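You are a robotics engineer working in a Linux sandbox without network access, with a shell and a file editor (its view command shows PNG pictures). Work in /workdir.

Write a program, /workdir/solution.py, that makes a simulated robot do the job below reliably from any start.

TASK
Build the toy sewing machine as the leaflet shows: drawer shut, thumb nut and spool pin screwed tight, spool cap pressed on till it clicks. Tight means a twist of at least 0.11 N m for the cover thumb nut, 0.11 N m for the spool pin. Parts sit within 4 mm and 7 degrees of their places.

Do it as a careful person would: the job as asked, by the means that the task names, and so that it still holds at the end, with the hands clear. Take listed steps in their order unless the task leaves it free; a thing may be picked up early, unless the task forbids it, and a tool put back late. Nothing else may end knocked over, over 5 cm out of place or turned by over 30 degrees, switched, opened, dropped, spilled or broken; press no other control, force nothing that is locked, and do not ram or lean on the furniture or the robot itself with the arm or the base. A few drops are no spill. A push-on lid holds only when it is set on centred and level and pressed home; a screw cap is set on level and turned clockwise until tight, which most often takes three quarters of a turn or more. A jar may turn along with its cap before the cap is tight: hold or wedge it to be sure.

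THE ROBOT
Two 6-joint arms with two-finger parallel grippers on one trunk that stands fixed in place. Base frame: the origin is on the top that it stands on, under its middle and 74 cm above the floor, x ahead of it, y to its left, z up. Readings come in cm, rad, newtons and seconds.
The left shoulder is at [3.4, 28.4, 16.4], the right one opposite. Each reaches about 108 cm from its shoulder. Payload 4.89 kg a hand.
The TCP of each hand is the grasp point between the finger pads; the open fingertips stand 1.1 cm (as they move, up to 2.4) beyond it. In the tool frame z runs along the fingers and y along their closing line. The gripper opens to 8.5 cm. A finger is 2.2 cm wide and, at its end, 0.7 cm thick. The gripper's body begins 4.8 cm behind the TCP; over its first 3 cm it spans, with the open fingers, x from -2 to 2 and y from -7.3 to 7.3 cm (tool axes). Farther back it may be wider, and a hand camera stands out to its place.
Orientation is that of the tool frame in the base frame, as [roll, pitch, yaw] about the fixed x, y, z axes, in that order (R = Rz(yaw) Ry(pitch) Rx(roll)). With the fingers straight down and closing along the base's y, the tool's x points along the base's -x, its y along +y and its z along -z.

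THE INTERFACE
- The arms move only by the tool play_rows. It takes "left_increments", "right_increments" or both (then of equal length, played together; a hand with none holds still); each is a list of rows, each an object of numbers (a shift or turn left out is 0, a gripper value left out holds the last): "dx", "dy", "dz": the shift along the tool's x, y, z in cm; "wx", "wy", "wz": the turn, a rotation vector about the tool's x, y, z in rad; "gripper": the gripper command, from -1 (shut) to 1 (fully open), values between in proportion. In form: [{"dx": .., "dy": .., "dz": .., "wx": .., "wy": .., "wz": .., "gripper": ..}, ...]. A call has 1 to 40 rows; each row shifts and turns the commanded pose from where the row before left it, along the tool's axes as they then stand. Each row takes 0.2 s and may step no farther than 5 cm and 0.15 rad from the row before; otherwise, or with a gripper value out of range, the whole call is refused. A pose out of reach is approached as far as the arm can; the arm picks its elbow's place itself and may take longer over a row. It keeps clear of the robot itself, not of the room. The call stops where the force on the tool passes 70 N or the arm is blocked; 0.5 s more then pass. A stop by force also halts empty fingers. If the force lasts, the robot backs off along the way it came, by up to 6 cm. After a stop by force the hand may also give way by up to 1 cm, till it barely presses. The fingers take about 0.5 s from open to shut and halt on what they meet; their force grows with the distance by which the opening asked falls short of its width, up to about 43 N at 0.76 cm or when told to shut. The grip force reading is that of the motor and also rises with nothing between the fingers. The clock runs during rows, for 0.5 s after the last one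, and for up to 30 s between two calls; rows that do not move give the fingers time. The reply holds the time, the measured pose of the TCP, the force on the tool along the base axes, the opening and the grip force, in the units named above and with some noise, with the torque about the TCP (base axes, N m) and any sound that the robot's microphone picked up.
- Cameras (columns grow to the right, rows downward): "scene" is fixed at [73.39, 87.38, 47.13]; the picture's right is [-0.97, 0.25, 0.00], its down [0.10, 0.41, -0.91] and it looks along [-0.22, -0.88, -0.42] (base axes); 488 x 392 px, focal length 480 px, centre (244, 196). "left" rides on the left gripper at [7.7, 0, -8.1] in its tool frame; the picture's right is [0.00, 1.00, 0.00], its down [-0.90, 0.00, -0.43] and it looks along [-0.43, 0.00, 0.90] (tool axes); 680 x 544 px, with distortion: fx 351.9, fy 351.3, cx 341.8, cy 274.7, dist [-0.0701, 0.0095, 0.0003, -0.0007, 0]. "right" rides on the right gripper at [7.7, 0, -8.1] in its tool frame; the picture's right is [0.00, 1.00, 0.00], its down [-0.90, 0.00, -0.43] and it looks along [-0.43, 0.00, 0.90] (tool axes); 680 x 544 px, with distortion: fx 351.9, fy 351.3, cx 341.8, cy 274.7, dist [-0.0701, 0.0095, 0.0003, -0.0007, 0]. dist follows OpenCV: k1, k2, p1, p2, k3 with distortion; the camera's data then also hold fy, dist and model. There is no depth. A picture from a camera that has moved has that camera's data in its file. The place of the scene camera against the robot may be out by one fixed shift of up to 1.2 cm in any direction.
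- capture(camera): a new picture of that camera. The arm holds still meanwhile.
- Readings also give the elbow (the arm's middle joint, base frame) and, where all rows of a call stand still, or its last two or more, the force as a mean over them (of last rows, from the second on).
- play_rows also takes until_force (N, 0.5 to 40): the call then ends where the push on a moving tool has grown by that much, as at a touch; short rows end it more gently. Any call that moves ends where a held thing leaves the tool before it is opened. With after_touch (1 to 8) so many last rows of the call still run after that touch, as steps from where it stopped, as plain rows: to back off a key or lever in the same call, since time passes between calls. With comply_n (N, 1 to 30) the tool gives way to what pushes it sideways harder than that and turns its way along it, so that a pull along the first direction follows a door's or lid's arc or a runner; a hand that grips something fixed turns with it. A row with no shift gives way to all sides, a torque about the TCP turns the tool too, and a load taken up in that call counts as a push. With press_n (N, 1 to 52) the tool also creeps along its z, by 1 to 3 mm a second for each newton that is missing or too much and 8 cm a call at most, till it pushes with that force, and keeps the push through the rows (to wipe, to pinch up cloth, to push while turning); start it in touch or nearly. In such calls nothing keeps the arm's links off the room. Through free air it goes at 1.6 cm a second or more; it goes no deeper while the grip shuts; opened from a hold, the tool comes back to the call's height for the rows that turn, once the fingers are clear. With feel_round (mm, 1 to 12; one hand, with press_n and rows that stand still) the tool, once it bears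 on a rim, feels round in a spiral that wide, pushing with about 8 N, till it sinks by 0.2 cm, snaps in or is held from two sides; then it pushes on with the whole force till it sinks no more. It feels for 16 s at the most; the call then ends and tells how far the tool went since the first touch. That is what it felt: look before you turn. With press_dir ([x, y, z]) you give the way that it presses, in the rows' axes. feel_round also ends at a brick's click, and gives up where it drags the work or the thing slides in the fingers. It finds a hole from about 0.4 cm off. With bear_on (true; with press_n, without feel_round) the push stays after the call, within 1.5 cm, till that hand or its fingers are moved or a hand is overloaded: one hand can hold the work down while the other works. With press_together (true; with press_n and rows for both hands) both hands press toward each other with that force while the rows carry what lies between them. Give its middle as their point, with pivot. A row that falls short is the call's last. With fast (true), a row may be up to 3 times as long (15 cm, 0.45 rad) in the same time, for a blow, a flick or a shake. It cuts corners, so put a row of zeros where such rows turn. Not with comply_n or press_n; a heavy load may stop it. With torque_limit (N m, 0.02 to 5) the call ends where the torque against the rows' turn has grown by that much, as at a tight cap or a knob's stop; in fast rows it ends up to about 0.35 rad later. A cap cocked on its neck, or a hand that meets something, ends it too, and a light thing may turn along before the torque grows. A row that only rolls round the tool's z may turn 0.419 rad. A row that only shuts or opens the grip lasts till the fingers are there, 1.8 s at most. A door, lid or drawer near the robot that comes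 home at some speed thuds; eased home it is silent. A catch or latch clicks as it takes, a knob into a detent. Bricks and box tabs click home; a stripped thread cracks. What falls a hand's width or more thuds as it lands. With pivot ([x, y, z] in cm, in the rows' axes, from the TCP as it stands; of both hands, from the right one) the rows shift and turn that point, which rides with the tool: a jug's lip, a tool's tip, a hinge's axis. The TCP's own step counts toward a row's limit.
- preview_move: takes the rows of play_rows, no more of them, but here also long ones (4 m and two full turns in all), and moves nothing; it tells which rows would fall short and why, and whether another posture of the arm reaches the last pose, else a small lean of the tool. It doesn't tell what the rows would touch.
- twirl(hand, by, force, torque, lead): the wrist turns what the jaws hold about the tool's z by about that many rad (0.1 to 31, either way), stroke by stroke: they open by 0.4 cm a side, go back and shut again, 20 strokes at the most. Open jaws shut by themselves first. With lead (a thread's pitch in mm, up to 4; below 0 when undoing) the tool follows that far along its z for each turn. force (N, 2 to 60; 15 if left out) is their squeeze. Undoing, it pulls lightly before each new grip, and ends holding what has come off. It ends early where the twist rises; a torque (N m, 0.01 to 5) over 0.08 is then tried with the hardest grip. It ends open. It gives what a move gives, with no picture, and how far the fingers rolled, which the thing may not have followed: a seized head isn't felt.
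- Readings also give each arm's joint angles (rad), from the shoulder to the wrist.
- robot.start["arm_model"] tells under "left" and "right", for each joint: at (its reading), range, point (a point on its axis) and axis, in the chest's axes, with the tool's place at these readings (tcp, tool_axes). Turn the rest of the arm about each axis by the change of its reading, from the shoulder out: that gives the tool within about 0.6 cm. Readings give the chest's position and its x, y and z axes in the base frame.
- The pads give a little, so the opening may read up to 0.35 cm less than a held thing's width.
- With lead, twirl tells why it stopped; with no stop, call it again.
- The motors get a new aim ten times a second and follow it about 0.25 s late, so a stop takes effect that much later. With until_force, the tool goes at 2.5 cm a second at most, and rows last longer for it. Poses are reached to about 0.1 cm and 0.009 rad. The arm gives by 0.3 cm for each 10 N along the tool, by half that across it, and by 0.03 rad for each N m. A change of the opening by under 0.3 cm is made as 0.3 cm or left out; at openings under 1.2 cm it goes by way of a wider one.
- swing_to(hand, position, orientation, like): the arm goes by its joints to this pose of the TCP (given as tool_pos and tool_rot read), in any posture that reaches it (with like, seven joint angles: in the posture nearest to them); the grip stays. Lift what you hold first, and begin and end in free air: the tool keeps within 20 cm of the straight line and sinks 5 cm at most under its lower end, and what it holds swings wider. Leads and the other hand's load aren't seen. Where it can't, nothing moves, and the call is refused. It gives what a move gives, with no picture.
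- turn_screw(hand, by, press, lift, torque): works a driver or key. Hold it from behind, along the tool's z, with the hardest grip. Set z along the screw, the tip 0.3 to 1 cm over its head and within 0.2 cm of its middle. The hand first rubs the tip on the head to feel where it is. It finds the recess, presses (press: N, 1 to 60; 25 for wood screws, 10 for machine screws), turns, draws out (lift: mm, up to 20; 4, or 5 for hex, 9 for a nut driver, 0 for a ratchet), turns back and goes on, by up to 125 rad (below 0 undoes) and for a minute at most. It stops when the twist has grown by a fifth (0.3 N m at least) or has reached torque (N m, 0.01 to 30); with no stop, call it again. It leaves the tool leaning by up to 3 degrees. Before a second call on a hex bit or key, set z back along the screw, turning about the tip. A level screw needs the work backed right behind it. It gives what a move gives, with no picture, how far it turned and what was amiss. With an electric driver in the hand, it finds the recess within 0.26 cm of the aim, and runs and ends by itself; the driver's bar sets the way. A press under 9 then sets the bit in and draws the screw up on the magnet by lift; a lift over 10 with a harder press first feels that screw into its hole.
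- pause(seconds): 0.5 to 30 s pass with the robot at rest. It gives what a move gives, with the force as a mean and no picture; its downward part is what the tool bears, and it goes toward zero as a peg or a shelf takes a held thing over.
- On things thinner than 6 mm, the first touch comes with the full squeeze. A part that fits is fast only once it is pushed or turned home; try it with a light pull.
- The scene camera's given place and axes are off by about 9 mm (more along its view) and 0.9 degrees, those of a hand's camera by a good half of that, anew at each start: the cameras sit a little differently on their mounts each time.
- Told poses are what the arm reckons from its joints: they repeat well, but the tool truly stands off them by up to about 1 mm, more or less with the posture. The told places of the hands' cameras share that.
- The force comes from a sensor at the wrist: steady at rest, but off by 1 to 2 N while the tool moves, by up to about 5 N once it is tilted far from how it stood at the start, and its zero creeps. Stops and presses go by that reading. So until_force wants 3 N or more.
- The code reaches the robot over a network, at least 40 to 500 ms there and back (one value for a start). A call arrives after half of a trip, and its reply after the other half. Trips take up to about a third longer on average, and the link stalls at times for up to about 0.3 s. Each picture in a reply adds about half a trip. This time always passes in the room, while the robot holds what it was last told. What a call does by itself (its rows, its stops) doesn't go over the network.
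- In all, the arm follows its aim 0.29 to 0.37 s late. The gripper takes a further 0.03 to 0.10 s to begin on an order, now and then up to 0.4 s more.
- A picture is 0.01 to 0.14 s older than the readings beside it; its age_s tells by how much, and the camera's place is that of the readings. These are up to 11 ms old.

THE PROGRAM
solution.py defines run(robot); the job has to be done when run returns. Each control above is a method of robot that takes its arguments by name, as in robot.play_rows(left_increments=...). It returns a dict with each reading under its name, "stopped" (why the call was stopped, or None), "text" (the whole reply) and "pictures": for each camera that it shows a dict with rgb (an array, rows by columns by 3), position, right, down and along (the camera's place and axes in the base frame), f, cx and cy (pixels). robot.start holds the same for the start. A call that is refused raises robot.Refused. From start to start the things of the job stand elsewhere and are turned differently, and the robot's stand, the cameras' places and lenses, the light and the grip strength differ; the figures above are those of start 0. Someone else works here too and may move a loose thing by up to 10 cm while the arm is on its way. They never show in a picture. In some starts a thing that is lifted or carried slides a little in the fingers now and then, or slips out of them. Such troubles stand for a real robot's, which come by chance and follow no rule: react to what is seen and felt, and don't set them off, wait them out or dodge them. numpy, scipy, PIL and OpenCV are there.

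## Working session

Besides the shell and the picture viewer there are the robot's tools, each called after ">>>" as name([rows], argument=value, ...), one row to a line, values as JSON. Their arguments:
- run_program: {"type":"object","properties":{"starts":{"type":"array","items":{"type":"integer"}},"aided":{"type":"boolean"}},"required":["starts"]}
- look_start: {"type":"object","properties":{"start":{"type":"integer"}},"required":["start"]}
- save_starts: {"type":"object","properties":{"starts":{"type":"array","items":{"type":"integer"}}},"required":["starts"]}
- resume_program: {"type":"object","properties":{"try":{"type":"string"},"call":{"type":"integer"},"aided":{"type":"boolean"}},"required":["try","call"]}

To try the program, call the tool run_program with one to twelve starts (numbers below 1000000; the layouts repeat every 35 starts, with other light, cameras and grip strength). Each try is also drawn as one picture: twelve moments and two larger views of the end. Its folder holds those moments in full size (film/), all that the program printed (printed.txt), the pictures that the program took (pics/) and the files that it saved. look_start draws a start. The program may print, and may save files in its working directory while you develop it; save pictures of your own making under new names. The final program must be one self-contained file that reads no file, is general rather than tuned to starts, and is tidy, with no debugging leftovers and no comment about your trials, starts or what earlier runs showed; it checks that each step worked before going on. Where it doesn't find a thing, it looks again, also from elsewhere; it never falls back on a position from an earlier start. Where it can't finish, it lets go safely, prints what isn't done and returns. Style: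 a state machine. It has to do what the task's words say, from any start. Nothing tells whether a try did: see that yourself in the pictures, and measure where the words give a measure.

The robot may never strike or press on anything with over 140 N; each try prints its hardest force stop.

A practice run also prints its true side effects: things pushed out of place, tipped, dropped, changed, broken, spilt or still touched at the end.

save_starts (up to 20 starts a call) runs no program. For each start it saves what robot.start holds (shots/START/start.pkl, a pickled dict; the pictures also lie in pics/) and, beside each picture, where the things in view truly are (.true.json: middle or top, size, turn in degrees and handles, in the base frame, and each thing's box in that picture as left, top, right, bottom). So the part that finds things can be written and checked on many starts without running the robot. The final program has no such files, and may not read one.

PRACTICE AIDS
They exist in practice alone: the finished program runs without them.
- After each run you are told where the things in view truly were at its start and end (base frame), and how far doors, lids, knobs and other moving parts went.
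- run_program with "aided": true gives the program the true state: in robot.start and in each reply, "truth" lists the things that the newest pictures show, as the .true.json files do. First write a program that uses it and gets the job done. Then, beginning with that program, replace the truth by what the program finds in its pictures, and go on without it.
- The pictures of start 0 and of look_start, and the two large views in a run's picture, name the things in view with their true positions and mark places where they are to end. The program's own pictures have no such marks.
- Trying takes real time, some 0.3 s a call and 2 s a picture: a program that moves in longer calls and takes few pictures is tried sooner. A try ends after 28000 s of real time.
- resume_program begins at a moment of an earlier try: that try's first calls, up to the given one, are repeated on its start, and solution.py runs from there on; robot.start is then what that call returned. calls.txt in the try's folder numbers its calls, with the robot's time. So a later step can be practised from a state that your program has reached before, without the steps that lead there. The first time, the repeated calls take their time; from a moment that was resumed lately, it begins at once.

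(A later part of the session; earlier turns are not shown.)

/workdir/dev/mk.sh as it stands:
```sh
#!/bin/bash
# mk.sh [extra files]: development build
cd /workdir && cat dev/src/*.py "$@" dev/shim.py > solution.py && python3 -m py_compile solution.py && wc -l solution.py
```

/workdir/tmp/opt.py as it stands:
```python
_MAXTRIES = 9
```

```bash
cd /workdir && for r in runs/039*; do echo == $r; grep -E 'twists' $r/notes.txt | awk '{n=NF; s=$1" "$2" n="n; for(i=(n-9>3?n-9:4);i<=n;i++) s=s" "$i; print s}' | cut -c1-200; done; sed -n 1,215p dev/src/40_hand.py
```

```text
== runs/039_start37
[428 99s] n=8 [0.23 0.3 ] -0.092 44.800
[519 112s] n=20 0.24 0.23 0.22 0.22 0.31 0.2 0.3 0.31] -0.040 44.900
== runs/039_start39
[503 121s] n=8 [0.19 0.34 0.35] -0.050 43.900
[629 135s] n=42 0.09 0.16 0.21 0.25 0.24 0.24 0.27 0.27 0.25 0.29
== runs/039_start40
[524 121s] n=7 [0.24 0.28] 0.051 37.600
[633 135s] n=39 0.29 0.28 0.28 0.32 0.27 0.26 0.28 0.29] 0.067 38.000
== runs/039_start41
[466 125s] n=9 [0.18 0.21 0.31 0.27] -0.088 41.600
[564 139s] n=25 0.19 0.27 0.26 0.26 0.26 0.26 0.34 0.35] -0.011 41.300
== runs/039_start42
[468 121s] n=8 [0.21 0.23 0.27] 0.058 28.500
[615 136s] n=42 0.24 0.25 0.25 0.22 0.21 0.18 0.18 0.16 0.14 0.17
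== runs/039_start43
[453 104s] n=23 0.02 0.03 0.08 0.17 0.18 0.21 0.27 0.29] 0.018 43.100
[544 116s] n=21 0.2 0.22 0.21 0.28 0.2 0.26 0.32 0.32] 0.019 43.300
# ------------------------------------------------------------ hands and arms

HANDS = ('left', 'right')
OPEN = 8.5
CAMERA_PLACE, CAMERA_LEAN = np.array([7.7, 0, -8.1]), 0.445
DOWN = np.diag([-1.0, 1, -1])
PALM = Box((-2, 2), (-2.4, 2.4), (-6.2, -4.7), 'dark')


def finger_tip(gap):
    """How far the fingertips stand beyond the TCP at an opening."""
    return np.sqrt(5.75 ** 2 - (gap / 2 - 0.57) ** 2) - 3.3


def pad_boxes(gap):
    tip = finger_tip(gap)
    return [Box((-1.1, 1.1), (s * gap / 2, s * (gap / 2 + 0.75)), (tip - 3.75, tip), 'dark') for s in (-1, 1)]


def hand_shape(gap):
    return _hand_shape(round(float(gap) * 20) / 20)


@functools.lru_cache(None)
def _hand_shape(gap):
    tip, face = finger_tip(gap), gap / 2
    links = [(0.75, face + 0.7, face + 1.35, tip - 3.8, tip - 0.6), (0.75, face, face + 2.0, tip - 4.3, tip - 3.6),
             (1.4, face + 0.2, face + 3.1, tip - 6.5, tip - 4.3), (1.4, 2.5, 5.8 + 0.33 * face, -9.6, tip - 6.5)]
    for t in (0, 0.25, 0.5, 0.75):
        y, z = (1 - t) * np.array([face + 0.75, tip - 4.45]) + t * np.array([1.32, -7.75])
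        links.append((1.95, y - 0.6, y + 0.6, z - 0.9, z + 0.6))
    boxes = [Box((-x, x), (s * y0, s * y1), (z0, z1), 'dark') for x, y0, y1, z0, z1 in links for s in (-1, 1)]
    return Shape(*pad_boxes(gap), *boxes,
                 PALM, Box((-2, 2), (-3.8, 3.8), (-8.2, -6.2), 'dark'), peg(0, 0, 3.85, -16, -7.9, 'dark'),
                 Box((-5.9, -3), (-1.9, 1.9), (-12.2, -7.8), 'dark'),
                 Box((3, 7), (-0.8, 0.8), (-12.6, -9.4), 'dark'),
                 Box((6.4, 10.2), (-1.6, 1.6), (-11.3, -7.5), 'dark'), step=0.55)


def thinned(points, apart):
    """Some of the points, the outermost first, such that each of the rest has one that near."""
    points = points[np.argsort(-norm(points - points.mean(0)), kind='stable')]
    tree, kept = KDTree(points), np.ones(len(points), bool)
    for i, point in enumerate(points):
        if kept[i]:
            kept[tree.query_ball_point(point, apart)] = False
            kept[i] = True
    return points[kept]


@functools.lru_cache(None)
def hand_probes(shape, rough):
    """Points on a hand and how much room each wants beyond itself."""
    skin, tip = shape.skin[shape.skin[:, 2] > -13], shape.hi[2]
    low, high = skin[:, 2] > tip - 0.01, skin[:, 2] < -5.2
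    spacings = (1.0, 2.0, 3.5) if rough else (0.05, 0.7, 1.0)
    groups = [thinned(skin[which], apart) for which, apart in zip((low, ~low & ~high, high), spacings)]
    return np.vstack([np.c_[points, np.full(len(points), margin)] for points, margin in zip(groups, (0, 0.1, 0.65))])


def hand_balls(gap):
    """Balls that enclose a hand beyond its arm's own: centres and radii."""
    sides = [(0, s * y, z, r) for s in (-1, 1)
             for y, z, r in ((4, -7.5, 3.6), (gap / 2 + 1, -3.5, 2.6), (gap / 2 + 0.4, 0, 2.2))]
    return np.array([(8.3, 0, -9.4, 3), (5, 0, -11, 2), (-4.2, 0, -10, 3.1), *sides])


class Arm:
    """Joint angles and the room that an arm takes, for its elbow-up posture."""

    RADII = np.repeat([6.1, 5.2, 6.3, 4.6, 4.4, 4.2, 4.2], [1, 10, 3, 10, 4, 4, 5])
    SHUNNED = 2.8   # how much farther the robot keeps itself from an upper arm

    def __init__(self, model, chest):
        self.side = np.sign(model['point'][0][1])
        self.mirror = np.array([1, self.side, 1])
        points = (np.array(model['point']) + chest) * self.mirror
        across = np.array([np.sin(model['at'][0]), np.cos(model['at'][0]), 0])
        self.foot = points[0]
        self.offsets = (points[[1, 3, 5]] - self.foot) @ across
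        self.upper = norm(np.cross(points[3] - points[1], across))
        self.fore = norm(points[4] - points[3])
        reach = (np.array(model['tcp']) + chest) * self.mirror - points[5]
        self.hand = abs(reach @ (model['axis'][6] * self.mirror))
        self.wrist = np.sqrt(reach @ reach - self.hand ** 2)
        self.limits = np.array(model['range'])[[0, 1, 3, 4, 5, 6]] + [0.06, -0.06]
        self.limits[2, 0] = 0.35
        self.limits[3] = -0.2, 3.1
        self.limits[4] = 0.3, np.pi - 0.3

    def posture(self, tools):
        """For tool poses: joint angles, centres of the arm's balls, and how far the joints are from their limits."""
        x, z = tools[:, :3, 0] * self.mirror, tools[:, :3, 2] * self.mirror
        flange = tools[:, :3, 3] * self.mirror - self.hand * z - self.foot
        away = np.hypot(flange[:, 0], flange[:, 1])
        pan = np.arcsin(np.clip(self.offsets[2] / away, -1, 1)) - np.arctan2(flange[:, 1], flange[:, 0])
        out, across = np.c_[np.cos(pan), -np.sin(pan), 0 * pan], np.c_[np.sin(pan), np.cos(pan), 0 * pan]
        link = unit(np.cross(z, across))
        wrist = flange - self.wrist * link
        far, high = dot(wrist, out), wrist[:, 2]
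        cosine = (far ** 2 + high ** 2 - self.upper ** 2 - self.fore ** 2) / (2 * self.upper * self.fore)
        bend = np.arccos(np.clip(cosine, -1, 1))
        lean = np.arctan2(far, high) - np.arctan2(self.fore * np.sin(bend), self.upper + self.fore * np.cos(bend))
        joints = np.c_[pan, lean, bend, lean + bend + np.arctan2(link[:, 2], dot(link, out)),
                       np.arccos(np.clip(-dot(z, across), -1, 1)),
                       np.arctan2(dot(np.cross(link, x), z), -dot(link, x))]
        elbow = self.upper * (out * np.sin(lean)[:, None] + EZ * np.cos(lean)[:, None])
        inner, outer, last = (across * offset for offset in self.offsets)
        links = [(1.15 * inner, inner, 1), (inner, inner + elbow, 10), (1.1 * inner + elbow, outer + elbow, 3),
                 (outer + elbow, wrist - last + outer, 10), (wrist - 1.1 * last, wrist, 4),
                 (wrist - 2 * link, flange, 4), (flange - 2 * z, flange + 10 * z, 5)]
        balls = np.concatenate([np.linspace(a, b, n, axis=1) for a, b, n in links], 1)
        slack = np.minimum(joints - self.limits[:, 0], self.limits[:, 1] - joints).min(1)
        return joints, (balls + self.foot) * self.mirror, np.minimum(slack, away / 16 - 1)

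    def between(self, start, end, step=4.5):
        """Tool poses, a row apart, that lead from start to end inside the wrist's range."""
        ends = np.array([start, end])
        joints = self.posture(ends)[0]
        leans = rotvec([swing(-EZ, tool[:3, 2]) for tool in ends])
        level = rot(-leans) @ ends[:, :3, :3] @ DOWN
        yaws = np.arctan2(level[:, 1, 0], level[:, 0, 0])
        yaws += 2 * np.pi * np.round((self.side * (joints[:, 5] - joints[:, 0]) - yaws) / (2 * np.pi))
        count = 1 + int(norm(end[:3, 3] - start[:3, 3]) / step)
        while True:
            place, lean, yaw = (np.linspace(*a, count + 1) for a in (ends[:, :3, 3], leans, yaws[:, None] * EZ))
            axes = rot(lean) @ rot(yaw) @ DOWN
            if norm(rotvec(inv(axes[:-1]) @ axes[1:])).max() < min(0.14, 0.1 * step):
                return pose(place, axes)[1:]
            count += 1


class Rig:
    """The robot's controls, in terms of poses and openings."""

    def __init__(self, robot):
        self.robot, self.reading = robot, robot.start
        self.arms = {h: Arm(robot.start['arm_model'][h], robot.start['chest position']) for h in HANDS}
        self.mounts = {h: np.zeros(6) for h in HANDS}
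        self.greys = {h: np.ones(3, np.float32) for h in HANDS}
        self.aims = {h: self.tool(h) for h in HANDS}

    def tool(self, hand):
        turn = Rotation.from_euler('xyz', self.reading[f'{hand}_tool_rot'])
        return pose(self.reading[f'{hand}_tool_pos'], turn.as_matrix())

    def gap(self, hand):
        return min(max(self.reading[f'{hand}_finger_gap'], 0), OPEN)

    def force(self, hand):
        return np.array(self.reading.get(f'{hand}_mean force', self.reading[f'{hand}_wrist_force']))

    def clicked(self):
        return any(sound in str(self.reading.get('heard')) for sound in ('snap', 'click'))

    def body(self, hand):
        return Body(hand_shape(self.gap(hand)), self.tool(hand))

    def call(self, control, **arguments):
        self.reading = getattr(self.robot, control)(**arguments)
        return self.reading['stopped']

    def follow(self, hand, tools, still=0, gap=None, **options):
        """Lead a hand through tool poses.  Gives why it stopped, or None."""
        tools = np.array([self.aims[hand], *tools])
        rows = [dict(zip(('dx', 'dy', 'dz', 'wx', 'wy', 'wz'), map(float, [*s[:3, 3], *rotvec(s[:3, :3])])))
                for s in inv(tools[:-1]) @ tools[1:]] + [{} for _ in range(still)]
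        if gap is not None:
            rows[0]['gripper'] = float(np.clip(2 * gap / OPEN - 1, -1, 1))
        for first in range(0, len(rows), 40):
            if self.call('play_rows', **{f'{hand}_increments': rows[first:first + 40]}, **options):
                break
        self.reckon(hand, tools[-1])
        return self.reading['stopped']

    def reckon(self, hand, meant):
        """Keep track of the commanded pose, round which the measured one scatters."""
        miss = twist_between(meant, self.tool(hand))
        strayed = self.reading['stopped'] or norm(miss * np.repeat([1, 15], 3)) > 0.2
        self.aims[hand] = nudged(meant, miss * (1 if strayed else 0.25))

    def press(self, hand, way, force, rows, **options):
        """Creep along a direction until the hand pushes with a force."""
        way = list(map(float, way @ self.aims[hand][:3, :3]))
        return self.follow(hand, [], still=rows, press_n=force, press_dir=way, **options)

    def grip(self, hand, gap):
        self.follow(hand, [], still=3, gap=gap)

    def twist(self, hand, angle):
        """Roll the tool a little.  Gives the twist against that, as the wrist reads it."""
        self.follow(hand, [self.aims[hand] @ pose(axes=rot(angle * EZ))])
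        return -self.tool(hand)[:3, 2] @ self.reading[f'{hand}_moment']

    def tighten(self, hand, enough):
        """Grip hard, turn on slowly until the twist is enough, and ease off.  Gives the most felt twice running."""
        idle, twists = self.twist(hand, 0), np.zeros(2)
        self.grip(hand, 0)
        for _ in range(56):
            twists = np.r_[twists, self.twist(hand, 0.02) - idle]
            stalled = np.count_nonzero(twists > 0.75 * enough) > 14
            if stalled or twists[-2:].min() > enough:
                break
        left = twists[-1]
        for _ in range(4):
            if left > 0.09:
                left = self.twist(hand, -0.01) - idle
        dbg('twists', np.round(twists[2:], 2), left, self.reading[f'{hand}_grasp_force'])
        return np.minimum(twists[1:], twists[:-1]).max()

    def look(self, hand):
        picture = self.robot.capture(camera=hand)['pictures'][hand]
        return View(picture, self.mounts[hand], self.greys[hand], [self.body(h) for h in HANDS])
```

```bash
cd /workdir && grep -n -A4 -E 'twists|twirled' runs/039_start42/notes.txt | cut -c1-260; cat tmp/t58.py
```

```text
357:[460 121s] twirled [-0.136  0.004 -0.27 ] [-1.06  0.22 -0.95]
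358-[461 121s]   >> twirl {'hand': 'left', 'by': 25, 'force': 25, 'torque': 0.16, 'lead': 1.5} fingers rolled: 15.708 / strokes: 6 F [-0.7, 0.8, -0.6] gap 3.760
359:[461 121s] twirled [-0.186 -0.006 -0.58 ] [-0.65  0.88 -0.96]
360-[462 121s]   >> twirl {'hand': 'left', 'by': 25, 'force': 25, 'torque': 0.16, 'lead': 1.5} fingers rolled: 3.491 / strokes: 4 / stopped: the twist at the wrist rose to the torque asked for F [-1.3, 1.0, -0.9] gap 3.720
361:[462 121s] twirled [-0.216  0.014 -0.63 ] [-0.91  0.83 -0.96]
362:[468 121s] twists [0.21 0.23 0.27] 0.058 28.500
363-[468 121s] == nut release
364-[470 121s] == nut check
365-[474 122s] machine 0.439 [ 0.001 -0.015 -0.006]
366-[474 122s] swing -0.054 287.548 110.872
--
418:[554 136s] twirled [-0.051 -0.011 -0.36 ] [-1.46  1.15 -1.19]
419-[555 136s]   >> twirl {'hand': 'left', 'by': 25, 'force': 25, 'torque': 0.16, 'lead': 1.5} fingers rolled: 15.708 / strokes: 6 F [-1.2, 0.4, -0.8] gap 3.720
420:[555 136s] twirled [-0.141  0.019 -0.69 ] [-1.27  0.67 -0.87]
421-[556 136s]   >> twirl {'hand': 'left', 'by': 25, 'force': 25, 'torque': 0.16, 'lead': 1.5} fingers rolled: 5.288 / strokes: 4 / stopped: the twist at the wrist rose to the torque asked for F [-1.3, 1.1, -1.0] gap 3.670
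422:[556 136s] twirled [-0.151  0.019 -0.83 ] [-1.11  0.92 -0.99]
423:[615 136s] twists [0.11 0.12 0.12 0.1  0.12 0.09 0.09 0.11 0.11 0.09 0.13 0.13 0.13 0.13 0.14 0.14 0.14 0.13 0.15 0.17 0.16 0.19 0.21 0.2  0.21 0.22 0.19 0.26 0.25 0.24 0.25 0.25 0.22 0.21 0.18 0.18 0.16 0.14 0.17
424- 0.13 0.13 0.12 0.02 0.13 0.11 0.11 0.12 0.1  0.06 0.02 0.09 0.11 0.17 0.22 0.24 0.27] 0.021 29.000
425-[615 136s] == pin release
426-[617 136s] == pin check
427-[621 137s] machine 0.648 [-0.102  0.071  0.012]
import sys;sys.path.insert(0,'dev')
from lib import *
for run in sys.argv[1:]:
    L=load_log(run)
    tw=[i for i,(n,k,r) in enumerate(L) if n=='twirl' and r.get('stopped')]
    for i in tw:
        h=L[i][1]['hand'];out=[];j=i
        part='nut' if i==tw[0] and len(tw)>1 else 'pin'
        y0=truths(L,i,i+1)[part]['yaw']
        while j<i+2 or (L[j][0]=='play_rows' and len(L[j][1][h+'_increments'])==1):
            T=truths(L,j,j+1);r=L[j][2]
            out.append(f"{int((y0-T[part]['yaw']+180)%360-180)}:{r[h+'_moment'][2]-L[i][2][h+'_moment'][2]:.2f}".replace('0.','.'));j+=1
        print(run[5:],part,' '.join(out[2:]),'Fz',L[j-1][2][h+'_wrist_force'],L[j-1][2][h+'_moment'])
```

```bash
cd /workdir && sed -n 300,450p dev/src/80_job.py
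```

```text
            for part in self.neighbours:
                if way.distance(self.bodies[part.name].skin, 1).min() < 0:
                    self.part, self.aside = part, True
                    return self.locate
        return self.square_arm if self.part.name == 'pin' else self.locate

    def centre_leaflet(self):
        """Move the leaflet midway between the shoulders, where neither upper arm meets it."""
        self.leaflet_moves += 1
        self.move_leaflet(self.room.leaflet_place())
        return self.next_part

    def locate(self):
        """Look closely at the part where it was last seen."""
        if self.part.name not in self.bodies:
            raise Lost('it is not to be seen')
        views = self.study(self.body, 3)
        if not views:
            raise Trouble('no view of it')
        frame, score = best_fit(self.part, self.body.pose[None], views, self.others, reach=0.35)
        dbg('located', score, *map(float, self.part.apart(frame, self.body.pose)), frame[:3, 3], 'tilt', np.degrees(np.arccos(min(1, frame[2, 2]))))
        if score < 0.2:
            raise Lost('it is not where it was')
        self.body.pose = frame
        if not self.aside and self.guided() and self.home() and self.fast() and self.tries % 3:
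            return self.check
        self.mind_neighbours(views)
        return self.find_strays if self.strays else self.choose_grip

    def search(self):
        """The part has moved: look round its last place."""
        return self.locate if self.part.name in self.bodies and self.find_near(self.part.name) else self.resurvey

    def resurvey(self):
        self.track_leaflet()
        self.find_all()
        return self.next_part

    def find_strays(self):
        """Other parts have moved: find them, so as not to run into them."""
        while self.strays:
            self.find_near(self.strays.pop())
        return self.choose_grip

    # ---- states: moving a part

    def choose_grip(self):
        seat = self.bodies['base'].pose @ self.part.seat if self.aside else self.seat()
        plan = Planner(self.room, self.part, self.seated, self.failed).plan(seat, self.aside)
        if not plan:
            return self.put_back if self.room.loads else self.make_room
        dbg('plan', plan.hand, plan.final, plan.cost, plan.grip.cost, plan.grip.width, plan.opening, *[(f @ plan.grip.tool)[:3, [0, 2]].T.ravel() for f in (plan.start, plan.end)])
        self.plan = plan
        return self.carry if self.room.loads else self.pick

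    def make_room(self):
        """There is no way to move the part: lay aside a neighbour, if it is they that hinder it."""
        def possible_without(*parts):
            return Planner(self.room, self.part, self.seated, [], [part.name for part in parts]).plan(self.seat())

        gaps = {part: self.body.distance(self.bodies[part.name].skin, 9).min() for part in self.neighbours}
        near = [part for part in sorted(gaps, key=gaps.get) if gaps[part] < 9]
        if self.aside or not near or not (self.tries % 2 or possible_without(*near)):
            return self.shove
        self.part, self.aside, self.failed = next(filter(possible_without, near), near[0]), True, []
        self.tries += 1
        return self.locate

    def shove(self):
        """No grip gets at the part where it lies: push it toward free room with the fingertips."""
        skin, ways, stroke = self.body.skin, ring(12), 5
        points = skin[::4] + spread(0, stroke, 1)[:, None, None, None] * ways[:, None]
        free = np.min([body.distance(points, 9) for body in self.room.without(self.part.name, 'mat')], 0)
        worth = np.where(free.min((0, 2)) > min(free[0].min(), 0.3) - 0.1, np.sqrt(free[-1].clip(0)).mean(1), 0)
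        for way in ways[np.argsort(-worth)[:np.count_nonzero(worth)]]:
            rear = skin[skin @ way < min(skin @ way) + 0.3].mean(0) + [0 * EZ, 0.25 * EZ, 0.5 * EZ]
            heights = rear[:, 2] - rear[0, 2]
            hand = self.reach_out(touches(self.room, HANDS, rear, way, stroke, [self.part.name], (), heights))
            if hand:
                self.room.slide(hand, shifted(self.rig.aims[hand], (HOVER + stroke) * way), 0.2, until_force=4)
                dbg('shoved', way, rear[0])
                self.body.pose = shifted(self.body.pose, stroke * way)
                self.room.slide(hand, backed(shifted(self.rig.tool(hand), -0.5 * way), STANDOFF), 0.6)
                self.tries += 1
                return self.search
        raise Trouble('no way to move it')

    def pick(self):
        rig, plan, hand = self.rig, self.plan, self.plan.hand
        self.failed.append(plan)
        self.room.shape_hand(hand, plan.opening)
        self.room.go(hand, backed(plan.start @ plan.grip.tool, STANDOFF))
        views = [rig.look(hand)]
        support, seen = edge_support(self.part.shape, plan.start[None], views, self.others, blur=2.5)
        dbg('before pick', support, seen, rig.gap(hand))
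        if support[0] < 0.2 and seen[0] > 25:
            raise Lost('it has moved')
        self.mind_neighbours(views)
        if self.strays:
            raise Trouble(f'the {self.strays[0]} beside it has moved')
        if (self.room.slide(hand, backed(plan.start @ plan.grip.tool, 0.5), 0.3, still=0, until_force=8)
                or self.room.slide(hand, plan.start @ plan.grip.tool, 0.2, until_force=8)):
            raise Trouble('the fingers met something')
        meant, before = inv(plan.grip.tool), inv(rig.tool(hand)) @ plan.start
        rig.grip(hand, 0)
        dbg('gripped', rig.gap(hand), rig.force(hand), rig.reading[f'{hand}_grasp_force'])
        if not self.holds(within=0.2):
            raise Trouble('it is not between the fingers')
        self.room.loads[hand] = self.part.name, nudged(meant, twist_between(meant, before) * [1, 0, 1, 0, 1, 0])
        guided = not self.aside and self.guided()
        if guided and self.part.finish == 'screw':
            return self.screw
        return self.insert if guided and plan.final and self.tries % 2 else self.lift

    def raise_load(self):
        """Raise the held part, or draw it out if it is in or on something."""
        hand = self.plan.hand
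        out, aside, turned = (np.inf,) * 3 if self.aside else self.offset()
        if out < self.part.depth and aside < 0.6 and turned < 0.3:
            stopped = any(self.room.slide(hand, self.tool_for(self.seat(), above), step, until_force=8)
                          for above, step in ((out + 0.3, 0.1), (self.part.depth + HOVER, 0.3)))
        else:
            stopped = any(self.room.slide(hand, shifted(self.rig.aims[hand], shift), 0.5, still=0, until_force=15)
                          for shift in self.room.way_out(self.part))
        if stopped or not self.holds():
            raise Trouble('it did not come away')

    def lift(self):
        self.raise_load()
        return self.carry

    def withdraw(self):
        self.raise_load()
        return self.choose_grip if self.tries % 4 else self.put_back

    def carry(self):
        self.room.go(self.plan.hand, self.tool_for(shifted(self.plan.end, self.plan.path)))
        if not self.holds():
            raise Trouble('it slipped on the way')
        return self.align

    def align(self):
        """See from two sides how the part sits in the fingers and where its seat is."""
        plan, part, hand = self.plan, self.part, self.plan.hand
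        others, views = self.others, [self.rig.look(hand)]
        points = thinned(self.body.skin, 0.7)
        near = np.min([body.distance(points, 9) for body in (self.machine if plan.final else others)], 0)
        for _ in range(2 if plan.final else 1):
            views += self.room.look(points[near < near.min() + 3], views, [other(hand)], (13, 26), (0.15, 0.9))
        views[0] = self.rig.look(hand)
        self.room.without()
```

```bash
cd /workdir && sed -i 's/while j<i+2 or/while j<i+3 or/' tmp/t58.py && python3 tmp/t58.py runs/039* | cut -c1-900; grep -il crack runs/039*/notes.txt runs/039*/calls.txt; grep -ho 'heard[^/]*' runs/039*/notes.txt | cut -c1-40 | sort | uniq -c | sort -rn | head
```

```text
039_start37 nut 0:-.02 0:.24 1:.31 1:.13 1:.12 0:-.09 Fz [1.5, 0.9, 0.3] [-0.06, 0.0, -0.08]
039_start37 pin 0:.02 0:.17 1:.15 3:.19 4:.19 5:.21 6:.23 7:.25 8:.24 9:.23 10:.22 11:.22 12:.31 13:.20 14:.30 15:.31 15:-.04 Fz [-0.3, -0.3, 0.8] [0.13, 0.07, -0.06]
039_start39 nut 1:-.01 2:.19 2:.34 3:.35 2:.26 2:.16 2:-.05 Fz [0.5, 0.0, -0.7] [0.05, -0.01, -0.07]
039_start39 pin 0:.01 1:.17 2:.17 3:.17 4:.18 5:.16 6:.18 7:.19 8:.24 9:.24 10:.22 11:.25 12:.19 13:.23 13:.21 13:.24 13:.19 13:.18 13:.19 13:.17 13:.15 14:.13 14:.17 14:.13 14:.09 14:.10 14:.10 14:.11 14:.06 14:.04 14:.09 14:.16 14:.21 14:.25 15:.24 16:.24 17:.27 18:.27 19:.25 19:.29 20:.29 20:.33 20:-.01 Fz [1.9, 2.4, -1.1] [0.18, -0.05, 0.02]
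039_start40 nut 1:-.01 2:.24 3:.28 3:.05 Fz [-0.6, 0.3, 0.1] [0.05, 0.09, 0.02]
039_start40 pin 0:-.01 1:.13 2:.15 3:.16 4:.15 5:.16 6:.15 7:.15 8:.14 9:.16 10:.20 11:.17 12:.19 13:.16 14:.17 15:.15 16:.18 17:.20 18:.22 19:.25 20:.20 21:.20 22:.22 23:.23 24:.29 25:.27 26:.28 26:.29 27:.28 28:.28 28:.32 28:.27 28:.26 29:.28 29:.29 29:.07 Fz [2.3, 1.2, 0.1] [-0.25, 0.3, 0.06]
039_start41 nut 0:-.01 0:.18 1:.21 2:.31 3:.27 3:.14 2:.11 2:-.09 Fz [0.6, 0.3, 1.1] [0.02, -0.06, -0.11]
039_start41 pin 0:.02 1:.14 2:.18 3:.15 4:.16 5:.18 6:.20 7:.16 8:.18 10:.23 11:.20 12:.23 13:.22 14:.21 15:.29 16:.28 17:.28 18:.28 19:.28 20:.36 21:.37 21:.01 Fz [1.6, -1.2, 1.0] [0.01, -0.08, -0.03]
039_start42 nut 0:.01 0:.20 1:.23 1:.27 1:.05 Fz [-1.3, 0.2, -0.5] [-0.07, -0.1, 0.04]
039_start42 pin 0:.01 1:.12 2:.13 3:.13 4:.11 5:.13 6:.10 8:.10 8:.12 10:.12 11:.10 12:.14 13:.14 15:.14 15:.14 17:.15 18:.15 19:.15 20:.14 21:.16 22:.18 23:.17 24:.20 26:.22 27:.21 28:.22 29:.23 30:.20 31:.27 32:.26 32:.25 32:.26 32:.26 32:.23 32:.22 32:.19 32:.19 32:.17 32:.15 32:.18 32:.14 32:.14 32:.13 32:.03 32:.14 32:.12 32:.12 32:.13 32:.11 32:.07 32:.03 32:.10 32:.12 32:.18 33:.23 33:.25 34:.28 34:.03 Fz [-0.6, 1.1, -1.3] [-0.31, -0.09, 0.05]
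039_start43 nut 0:-.02 1:.22 1:.20 1:.19 2:.19 2:.16 2:.14 2:.16 3:.12 2:.13 3:.10 3:.02 2:.03 2:.08 3:.17 3:.18 4:.21 4:.27 5:.29 5:.19 5:.02 Fz [-0.1, 0.7, -1.1] [-0.12, 0.01, 0.02]
039_start43 pin 0:.03 1:.14 2:.16 3:.16 4:.16 5:.17 6:.20 8:.19 8:.17 10:.20 11:.22 12:.21 13:.28 14:.20 15:.26 16:.32 17:.32 17:.02 Fz [0.3, 0.9, -1.3] [-0.19, -0.13, 0.0]
      1 heard: snap F [-4.6, 1.3, 25.9] gap 1.76
      1 heard: snap F [-4.5, 6.0, 23.9] gap 1.77
      1 heard: snap F [-4.4, 2.6, 23.9] gap 1.76
      1 heard: snap F [-2.7, -2.6, 23.4] gap 1.7
      1 heard: snap F [-2.4, -1.9, 26.1] gap 1.7
      1 heard: snap F [-0.9, 4.5, 24.4] gap 1.81
```

```bash
cd /workdir && cat dev/src/50_find.py; cat dev/resume.py; cat tmp/res.py | cut -c1-300
```

```text
# ------------------------------------------------------------ finding things

def yellowness(views, points):
    """How yellow points look on average; wood is yellow, the mat and paper are not."""
    total, count = np.zeros((2, len(points)))
    for view in views:
        seen = view.sees(points)
        _, green, blue = np.log(sample(view.rgb, view.project(points[seen])[0]) + 12.0).T
        total[seen] += np.clip(green - blue, -0.05, 0.3)
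        count[seen] += 1
    return (total + 0.02) / (count + 0.1)


def find_oblong(image, corner, step, size, yaws, rim=3.0):
    """The level pose of the oblong that stands out most from its rim in a plan of the table."""
    half = int((np.hypot(*size) / 2 + 1.5 * rim) / step)
    cells = grid(*[np.arange(-half, half + 1) * step] * 2, [0])
    best = -np.inf, None
    for yaw in yaws:
        out = (np.abs(cells @ rot(EZ * yaw))[:, :2] - np.array(size) / 2).max(1).reshape(2 * half + 1, -1)
        kernel = np.clip(-out / step, -1, 1) * (out < rim) * (out > -2 * rim)
        kernel = np.where(kernel > 0, kernel / kernel[kernel > 0].sum(), kernel / -kernel[kernel < 0].sum())
        score = cv2.filter2D(image, -1, kernel, borderType=cv2.BORDER_REPLICATE)
        if score.max() > best[0]:
            cell = np.unravel_index(score.argmax(), score.shape)
            best = score.max(), pose(corner + step * np.r_[cell, 0], rot(EZ * yaw))
    return best[1]


def find_mat_and_base(views, mounts):
    """Find the mat and the base on it, and set the cameras' mounts right by them."""
    xs, ys = spread(15, 85, 0.5), spread(-65, 65, 0.5)
    plan = [yellowness(views, grid(xs, ys, [z])).reshape(len(xs), -1) for z in (1, 3.2)]
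    mat = Body(MAT, find_oblong(-plan[0], [xs[0], ys[0], 0], 0.5, (29, 76), spread(-0.6, 0.6, 0.015)))
    on_mat = mat.distance(grid(xs, ys, [1]), 3).reshape(len(xs), -1) < 0.5
    place = find_oblong(np.where(on_mat, plan[1], np.median(plan[1][on_mat])), [xs[0], ys[0], 1], 0.5,
                        (12.5, 22.5), spread(-1.56, 1.56, 0.04))
    base = Body(Shape(Box((-6, 6), (-11, 11), (0, 3.2), 'wood'), step=0.7), place)
    adjust([([mat], LEVEL), ([base], LEVEL)], views, radii=(20, 16, 13, 10, 8, 6), mounts=mounts)
    either = base.pose @ pose(axes=rot([0 * EZ, np.pi * EZ]))
    base = Body(BASE, either[np.argmax(edge_support(BASE, either, views, blur=2)[0])])
    adjust([([mat], LEVEL), ([base], LEVEL)], views, radii=(6, 4, 3, 2, 2), mounts=mounts)
    return mat, base


def find_leaflet(views, mat):
    """Find the leaflet by its lower edge, which stands on the table behind the mat."""
    xs, ys = spread(-45, -15, 0.5), spread(-50, 50, 0.5)
    plan = yellowness(views, put(mat.pose, grid(xs, ys, [0.5]))).reshape(len(xs), -1)
    plan[-2:] = np.percentile(plan, 80)
    white = np.percentile(plan, 80) - np.pad(plan, ((0, 10), (0, 0)), 'edge')
    guesses = grid(spread(-35, -14.5, 0.5), spread(-25, 25, 0.5), spread(-0.36, 0.36, 0.03))
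    probes = np.vstack([grid([-1], spread(-20, 20, 2), [1]), grid([1], spread(-20, 20, 2), [-1]),
                        grid([-1, -2, -3], [-20, 20], [1]), grid([-1, -2, -3], [-23, 23], [-1])])
    x, y, yaw = guesses.T[..., None]
    x, y = (x + probes[:, 0] * np.cos(yaw) - probes[:, 1] * np.sin(yaw),
            y + probes[:, 0] * np.sin(yaw) + probes[:, 1] * np.cos(yaw))
    score = ndimage.map_coordinates(white, [2 * (x - xs[0]), 2 * (y - ys[0])], order=1) @ probes[:, 2]
    best = guesses[np.argsort(-score)[:40:5]]
    poses = mat.pose @ pose(best * [1, 1, 0], rot(best * EZ)) @ LEAFLET_LEAN
    poses, support, _ = refine(LEAFLET, poses, views, radii=(14, 10, 7, 5, 3, 2), give=LEVEL)
    return Body(LEAFLET, poses[np.argmax(support)]), support.max()


def best_views(views, place, count):
    """A few views that show a place from near and from different sides."""
    showing, chosen = [v for v in views if v.sees(place[None])[0]], []
    sights = np.reshape([v.pose[:3, 3] - place for v in showing], (-1, 3))
    cost = np.log(norm(sights))
    for _ in range(min(count, len(showing))):
        best = np.argmin(cost)
        chosen.append(showing[best])
        cost += 0.4 * np.exp(12 * (unit(sights) @ unit(sights[best]) - 1))
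        cost[best] = np.inf
    return chosen


def hovering(shape, poses, others):
    """How far poses stand off the table and the other bodies; below 0 they are sunk into one."""
    points = put(poses, shape.skin[::3])
    gaps = np.min([points[..., 2]] + [body.distance(points, 1) for body in others if body.shape is MAT], 0).min(1)
    for body in others:
        gaps = np.minimum(gaps, np.maximum(body.distance(points, 1).min(1), 0))
    return gaps


def settled(shape, frame, others):
    """A pose set square to the level and down on what is beneath it."""
    up = SQUARE_TURNS[:, 2] @ frame[:3, :3].T
    middle = pose(put(frame, shape.centre[None])[0])
    frame = middle @ pose(axes=swing(up[np.argmax(up[:, 2])], EZ)) @ inv(middle) @ frame
    return shifted(frame, -EZ * hovering(shape, frame[None], others))


def best_fit(part, poses, views, others, reach=0.5, rounds=2):
    """The best pose at rest that guesses and their lookalikes lead to, and its score from 0 to 1."""
    kept = poses[:0]
    for _ in range(rounds):
        poses = np.vstack([kept, hunt(part.shape, poses, views, others, reach)])
        poses, edges, seen = refine(part.shape, poses, views, others, (4, 3, 2))
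        resting = 0.55 + 0.45 * np.exp(-0.5 * (hovering(part.shape, poses, others) / 0.27) ** 2)
        score = edges * resting * paint_support(part.shape, poses, views, others)
        order = np.argsort(-(score - 0.45 * score.max()) * seen)
        best = part.distinct(poses[order], 2)
        poses = np.vstack([best[0] @ part.lookalikes, best[1:]])
        kept = np.array([*best, *[settled(part.shape, frame, others) for frame in poses]])
        if score.max() < 0.1:
            break
    return best[0], score[order[0]]


def find_rings(part, views, mat, lo, hi, count):
    """Upright poses at which the views show circles like a round part's top."""
    step, found = 0.1, []
    xs, ys = (np.arange(a, b, 2 * step) for a, b in zip(lo[:2], hi[:2]))
    cells = grid(*[np.arange(-20, 21) * step] * 2).reshape(41, 41, 2) @ [1j, 1]
    rims = {r for r, z, _ in part.shape.pieces[0].profile if r > 0 and z > part.shape.hi[2] - 0.01}
    kernel = sum(np.exp(-0.5 * ((abs(cells) - r) / step) ** 2) / r for r in rims) * np.exp(2j * np.angle(cells))
    for floor in (0, MAT.hi[2]):
        plan, total = grid(xs, ys, [floor + part.shape.hi[2]]), 0
        for view in views:
            pixels, inside = view.project(plan)
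            pixels = cv2.pyrUp(np.float32(np.where(inside[:, None], pixels, -1e5)).reshape(len(xs), -1, 2))
            image = cv2.remap(view.rgb, pixels, None, cv2.INTER_LINEAR)
            gx, gy = (cv2.Sobel(image, cv2.CV_32F, a, 1 - a, scale=1 / 8) for a in (1, 0))
            xx, xy, yy = dot(gx, gx), dot(gx, gy), dot(gy, gy)
            total += np.array([(xx - yy) / (xx + yy + 40), 2 * xy / (xx + yy + 40), pixels[..., 0] > 0])
        score = sum(cv2.filter2D(t / (total[2] + 1), -1, k) for t, k in zip(total, (kernel.real, kernel.imag)))
        score = score[::2, ::2] * (ground(mat, plan) == floor).reshape(len(xs), -1)
        for i, j in zip(*np.nonzero((score == ndimage.maximum_filter(score, 15)) & (score > 0))):
            found.append((-score[i, j], xs[i], ys[j], floor))
    return pose(np.reshape(sorted(found), (-1, 4))[:count, 1:])


def overlap(one, another):
    """Whether two bodies take up much of the same room."""
    if norm(one.centre - another.centre) > one.shape.reach + another.shape.reach:
        return False
    return any((a.distance(b.skin[::3], 1) < 0.1).mean() > 0.42 for a, b in ((one, another), (another, one)))


class Search:
    """Looks for parts in a set of views, keeping every sighting until the best ones fit together."""

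    SURE, LEAST = 0.3, 0.18

    def __init__(self, views, names, bodies):
        self.views, self.names, self.mat = views, names, bodies['mat']
        self.known = [body for name, body in bodies.items() if name not in names]
        self.sightings, self.tried = [], {name: [] for name in names}

    def best(self, least):
        """For as many parts as may be, a sighting that clashes with no better one."""
        chosen = {}
        for score, name, body in sorted(self.sightings, key=lambda s: -s[0] * s[2].shape.reach ** 0.3):
            if score > least and name not in chosen and not any(overlap(body, b) for b in chosen.values()):
                chosen[name] = body
        return chosen

    def consider(self, name, poses, rivals=True, **options):
        part = PARTS[name]
        views = best_views(self.views, put(poses[0], part.heart[None])[0], 6)
        if not views:
            return
        fitted, score = best_fit(part, poses, views, self.known, **options)
        body = Body(part.shape, fitted)
        sunk = any((known.distance(body.skin[::3], 1) < -0.3).mean() > 0.3 for known in self.known)
        if score < 0.13 or sunk or any(overlap(body, known) for known in self.known if known.shape in SHAPES.values()):
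            return
        self.sightings.append((score, name, body))
        if rivals:
            self.consider_rivals(body)

    def consider_rivals(self, body):
        """Try the other parts of about that size in a body's place."""
        for name in self.names:
            part = PARTS[name]
            if part.shape is not body.shape and np.abs(part.shape.size - body.shape.size).max() < 1.1:
                turned = pose(body.centre, body.pose[:3, :3] @ SQUARE_TURNS) @ pose(-part.shape.centre)
                self.consider(name, part.distinct(turned, 6), rivals=False)

    def scan(self, lo, hi, counts):
        """Try the blobs between two corners, more of them in each round, for the parts still in doubt."""
        for view in self.views:
            view.colours = view.colours or Colours(view, self.mat)
        for count in counts:
            sure = self.best(self.SURE)
            wanted = [PARTS[name] for name in self.names if name not in sure]
            if not wanted:
                break
            known = [body for body in self.known if body is not self.mat] + list(sure.values())
            volume = Volume(self.views, known, sorted({part.paint for part in wanted}), lo, hi)
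            for part in wanted:
                if part.paint == 'any' and not self.tried[part.name]:
                    for upright in find_rings(part, self.views, self.mat, lo, hi, 3):
                        self.consider(part.name, upright[None], reach=0.3)
                for place in volume.peaks(part.paint, part.girth, volume.seen, count):
                    if part.name in self.best(self.SURE) or any(norm(place - p) < 0.5 for p in self.tried[part.name]):
                        continue
                    self.tried[part.name].append(place)
                    self.consider(part.name, volume.guesses(part, place, self.mat))
        return self.best(self.LEAST)


def find_clutter(views, mat, known):
    """Posts that stand for whatever wide thing, such as a cloth, lies on the table beside the mat."""
    for view in views:
        view.colours = Colours(view, mat)
    spots = put(mat.pose, grid(spread(-34, 20, 1), spread(-70, 70, 1), [3]))
    total, count = np.zeros((2, len(spots)))
    for view in views:
        seen = view.sees(spots, known)
        plain = np.max([view.colours.like[paint] for paint in ('mat', 'wood', 'pink', 'brown', 'cream')], 0)
        total[seen] += sample(np.float32(plain < 0.3), view.project(spots[seen])[0] / 2)
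        count[seen] += 1
    odd = ((total > 0.5 * count + 0.6) & (mat.distance(spots, 9) > 3)).reshape(55, -1)
    wide = ndimage.binary_opening(ndimage.binary_closing(odd), np.ones((7, 7)))
    posts = [peg(x, y, 3, 0, 8, 'yellow') for x, y, _ in spots.reshape(55, -1, 3)[::4, ::4][wide[::4, ::4]]]
    return Body(Shape(*posts, step=3), pose()) if posts else None


# resume.py run part state [nth]: writes tmp/res.py and builds; prints the call number
import pickle,sys,base64,os
run,part,state=sys.argv[1:4]; nth=int(sys.argv[4]) if len(sys.argv)>4 else 0
K=[(c,d) for c,t,d in pickle.load(open(f'/workdir/runs/{run}/kept.pkl','rb')) if t=='state' and str(d['part'])==part and d['state']==state][nth]
open('/workdir/tmp/res.py','w').write(f'''
def run(robot):
    import base64
    job = Job(robot); K = _pickle.loads(base64.b64decode({base64.b64encode(pickle.dumps(K[1]))!r})); _restore(job, K)
    job.run(getattr(job, {os.environ.get("STATE")!r} or K['state']))
''')
os.system('/workdir/dev/mk.sh tmp/opt.py tmp/res.py'); print('call',K[0])

def run(robot):
    import base64
    job = Job(robot); K = _pickle.loads(base64.b64decode(b'gASVrRUAAAAAAAB9lCiMBXN0YXRllIwFY2hlY2uUjARwYXJ0lIwDcGlulIwFcG9zZXOUfZQojANtYXSUjBZudW1weS5fY29yZS5tdWx0aWFycmF5lIwMX3JlY29uc3RydWN0lJOUjAVudW1weZSMB25kYXJyYXmUk5RLAIWUQwFilIeUUpQoSwFLBEsEhpRoC4wFZHR5cGWUk5SMAmY4lImIh5RSlChLA4wBPJROTk5K/////
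    job.to_review = []; job.run(getattr(job, None or K['state']))
```

```bash
cd /workdir && ls runs | tail -20; ls runs/038*; cat runs/038*/notes.txt | cut -c1-200 | head -60
```

```text
033_start44
033_start48
034_start10
034_start16
034_start23
034_start35
034_start36
034_start37
034_start38
034_start47
035_start37
036_start37
037_start37
038_start37
039_start37
039_start39
039_start40
039_start41
039_start42
039_start43
calls.txt
film
film.png
kept.pkl
log.pkl
notes.txt
pics
printed.txt
solution.py
[0 1s] == pin check
[4 2s] machine 0.563 [-0.088  0.108  0.003]
[4 2s] swing -0.006 307.114 288.068
[4 2s] check [0.469 0.46  0.465] 0.044 0.009 0.002
[4 2s] == pin next_part
[4 2s] == needle bar review
[4 2s] == plate check
[8 3s] machine 0.485 [-0.015 -0.024 -0.001]
[8 3s] swing -0.024 42.341 42.329
[8 3s] check [0.132 0.229 0.207] 0.198 0.680 0.032
[8 3s] TROUBLE it is not in its seat
[8 3s] == plate recover
[8 3s] == plate locate
[14 5s] located 0.078 0.270 0.093 [46.681 -2.023  4.75 ] tilt 5.160
[14 5s] TROUBLE it is not where it was
[14 5s] == plate recover
[14 5s] == plate search
[22 11s] find_near plate []
[22 11s] == plate resurvey
[26 12s] leaflet 0.593 2 [ 0.01  -0.024 -0.001] [21.946  1.097 13.287]
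[60 28s] find_all: not seen set() moved {'plate': array([16.753, 21.154,  2.563])}
[60 28s] == plate next_part
[60 28s] == plate locate
[70 31s] located 0.095 0.875 0.071 [17.234 21.474  2.715] tilt 103.342
[70 31s] TROUBLE it is not where it was
[70 31s] == plate recover
[70 31s] == plate search
[80 36s] find_near plate []
[80 36s] == plate resurvey
[84 36s] leaflet 0.499 2 [ 0.341 -0.187 -0.005] [21.956  1.081 13.29 ]
[116 51s] find_all: not seen set() moved {'plate': array([20.987, 21.24 ,  4.463])}
[116 51s] == plate next_part
[116 51s] == plate locate
[120 53s] look: no way left
[123 54s] located 0.071 0.202 0.212 [20.81  21.838  4.521] tilt 95.060
[123 54s] TROUBLE it is not where it was
[123 54s] == plate recover
[123 54s] == plate resurvey
[128 55s] leaflet 0.502 2 [-0.004  0.015  0.001] [22.296  0.93  13.292]
[160 71s] find_all: not seen set() moved {}
[160 71s] == plate next_part
[160 71s] == plate locate
[167 75s] located 0.074 0.244 0.171 [21.637 21.867  4.539] tilt 94.859
[167 75s] TROUBLE it is not where it was
[167 75s] == plate recover
[167 75s] == plate search
[175 80s] find_near plate [array([18.428,  8.778, 11.781])]
[175 80s] == plate locate
[181 81s] located 0.049 0.725 0.103 [18.624  8.902 12.327] tilt 70.270
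[181 81s] TROUBLE it is not where it was
[181 81s] == plate recover
[181 81s] == plate search
[190 86s] find_near plate [array([1.605, 1.894, 3.617])]
[190 86s] == plate locate
[197 87s] located 0.094 0.251 0.046 [1.709 1.402 3.723] tilt 129.086
[197 87s] TROUBLE it is not where it was
[197 87s] == plate recover
[197 87s] == plate search
[205 92s] find_near plate []
[205 92s] == plate resurvey
```

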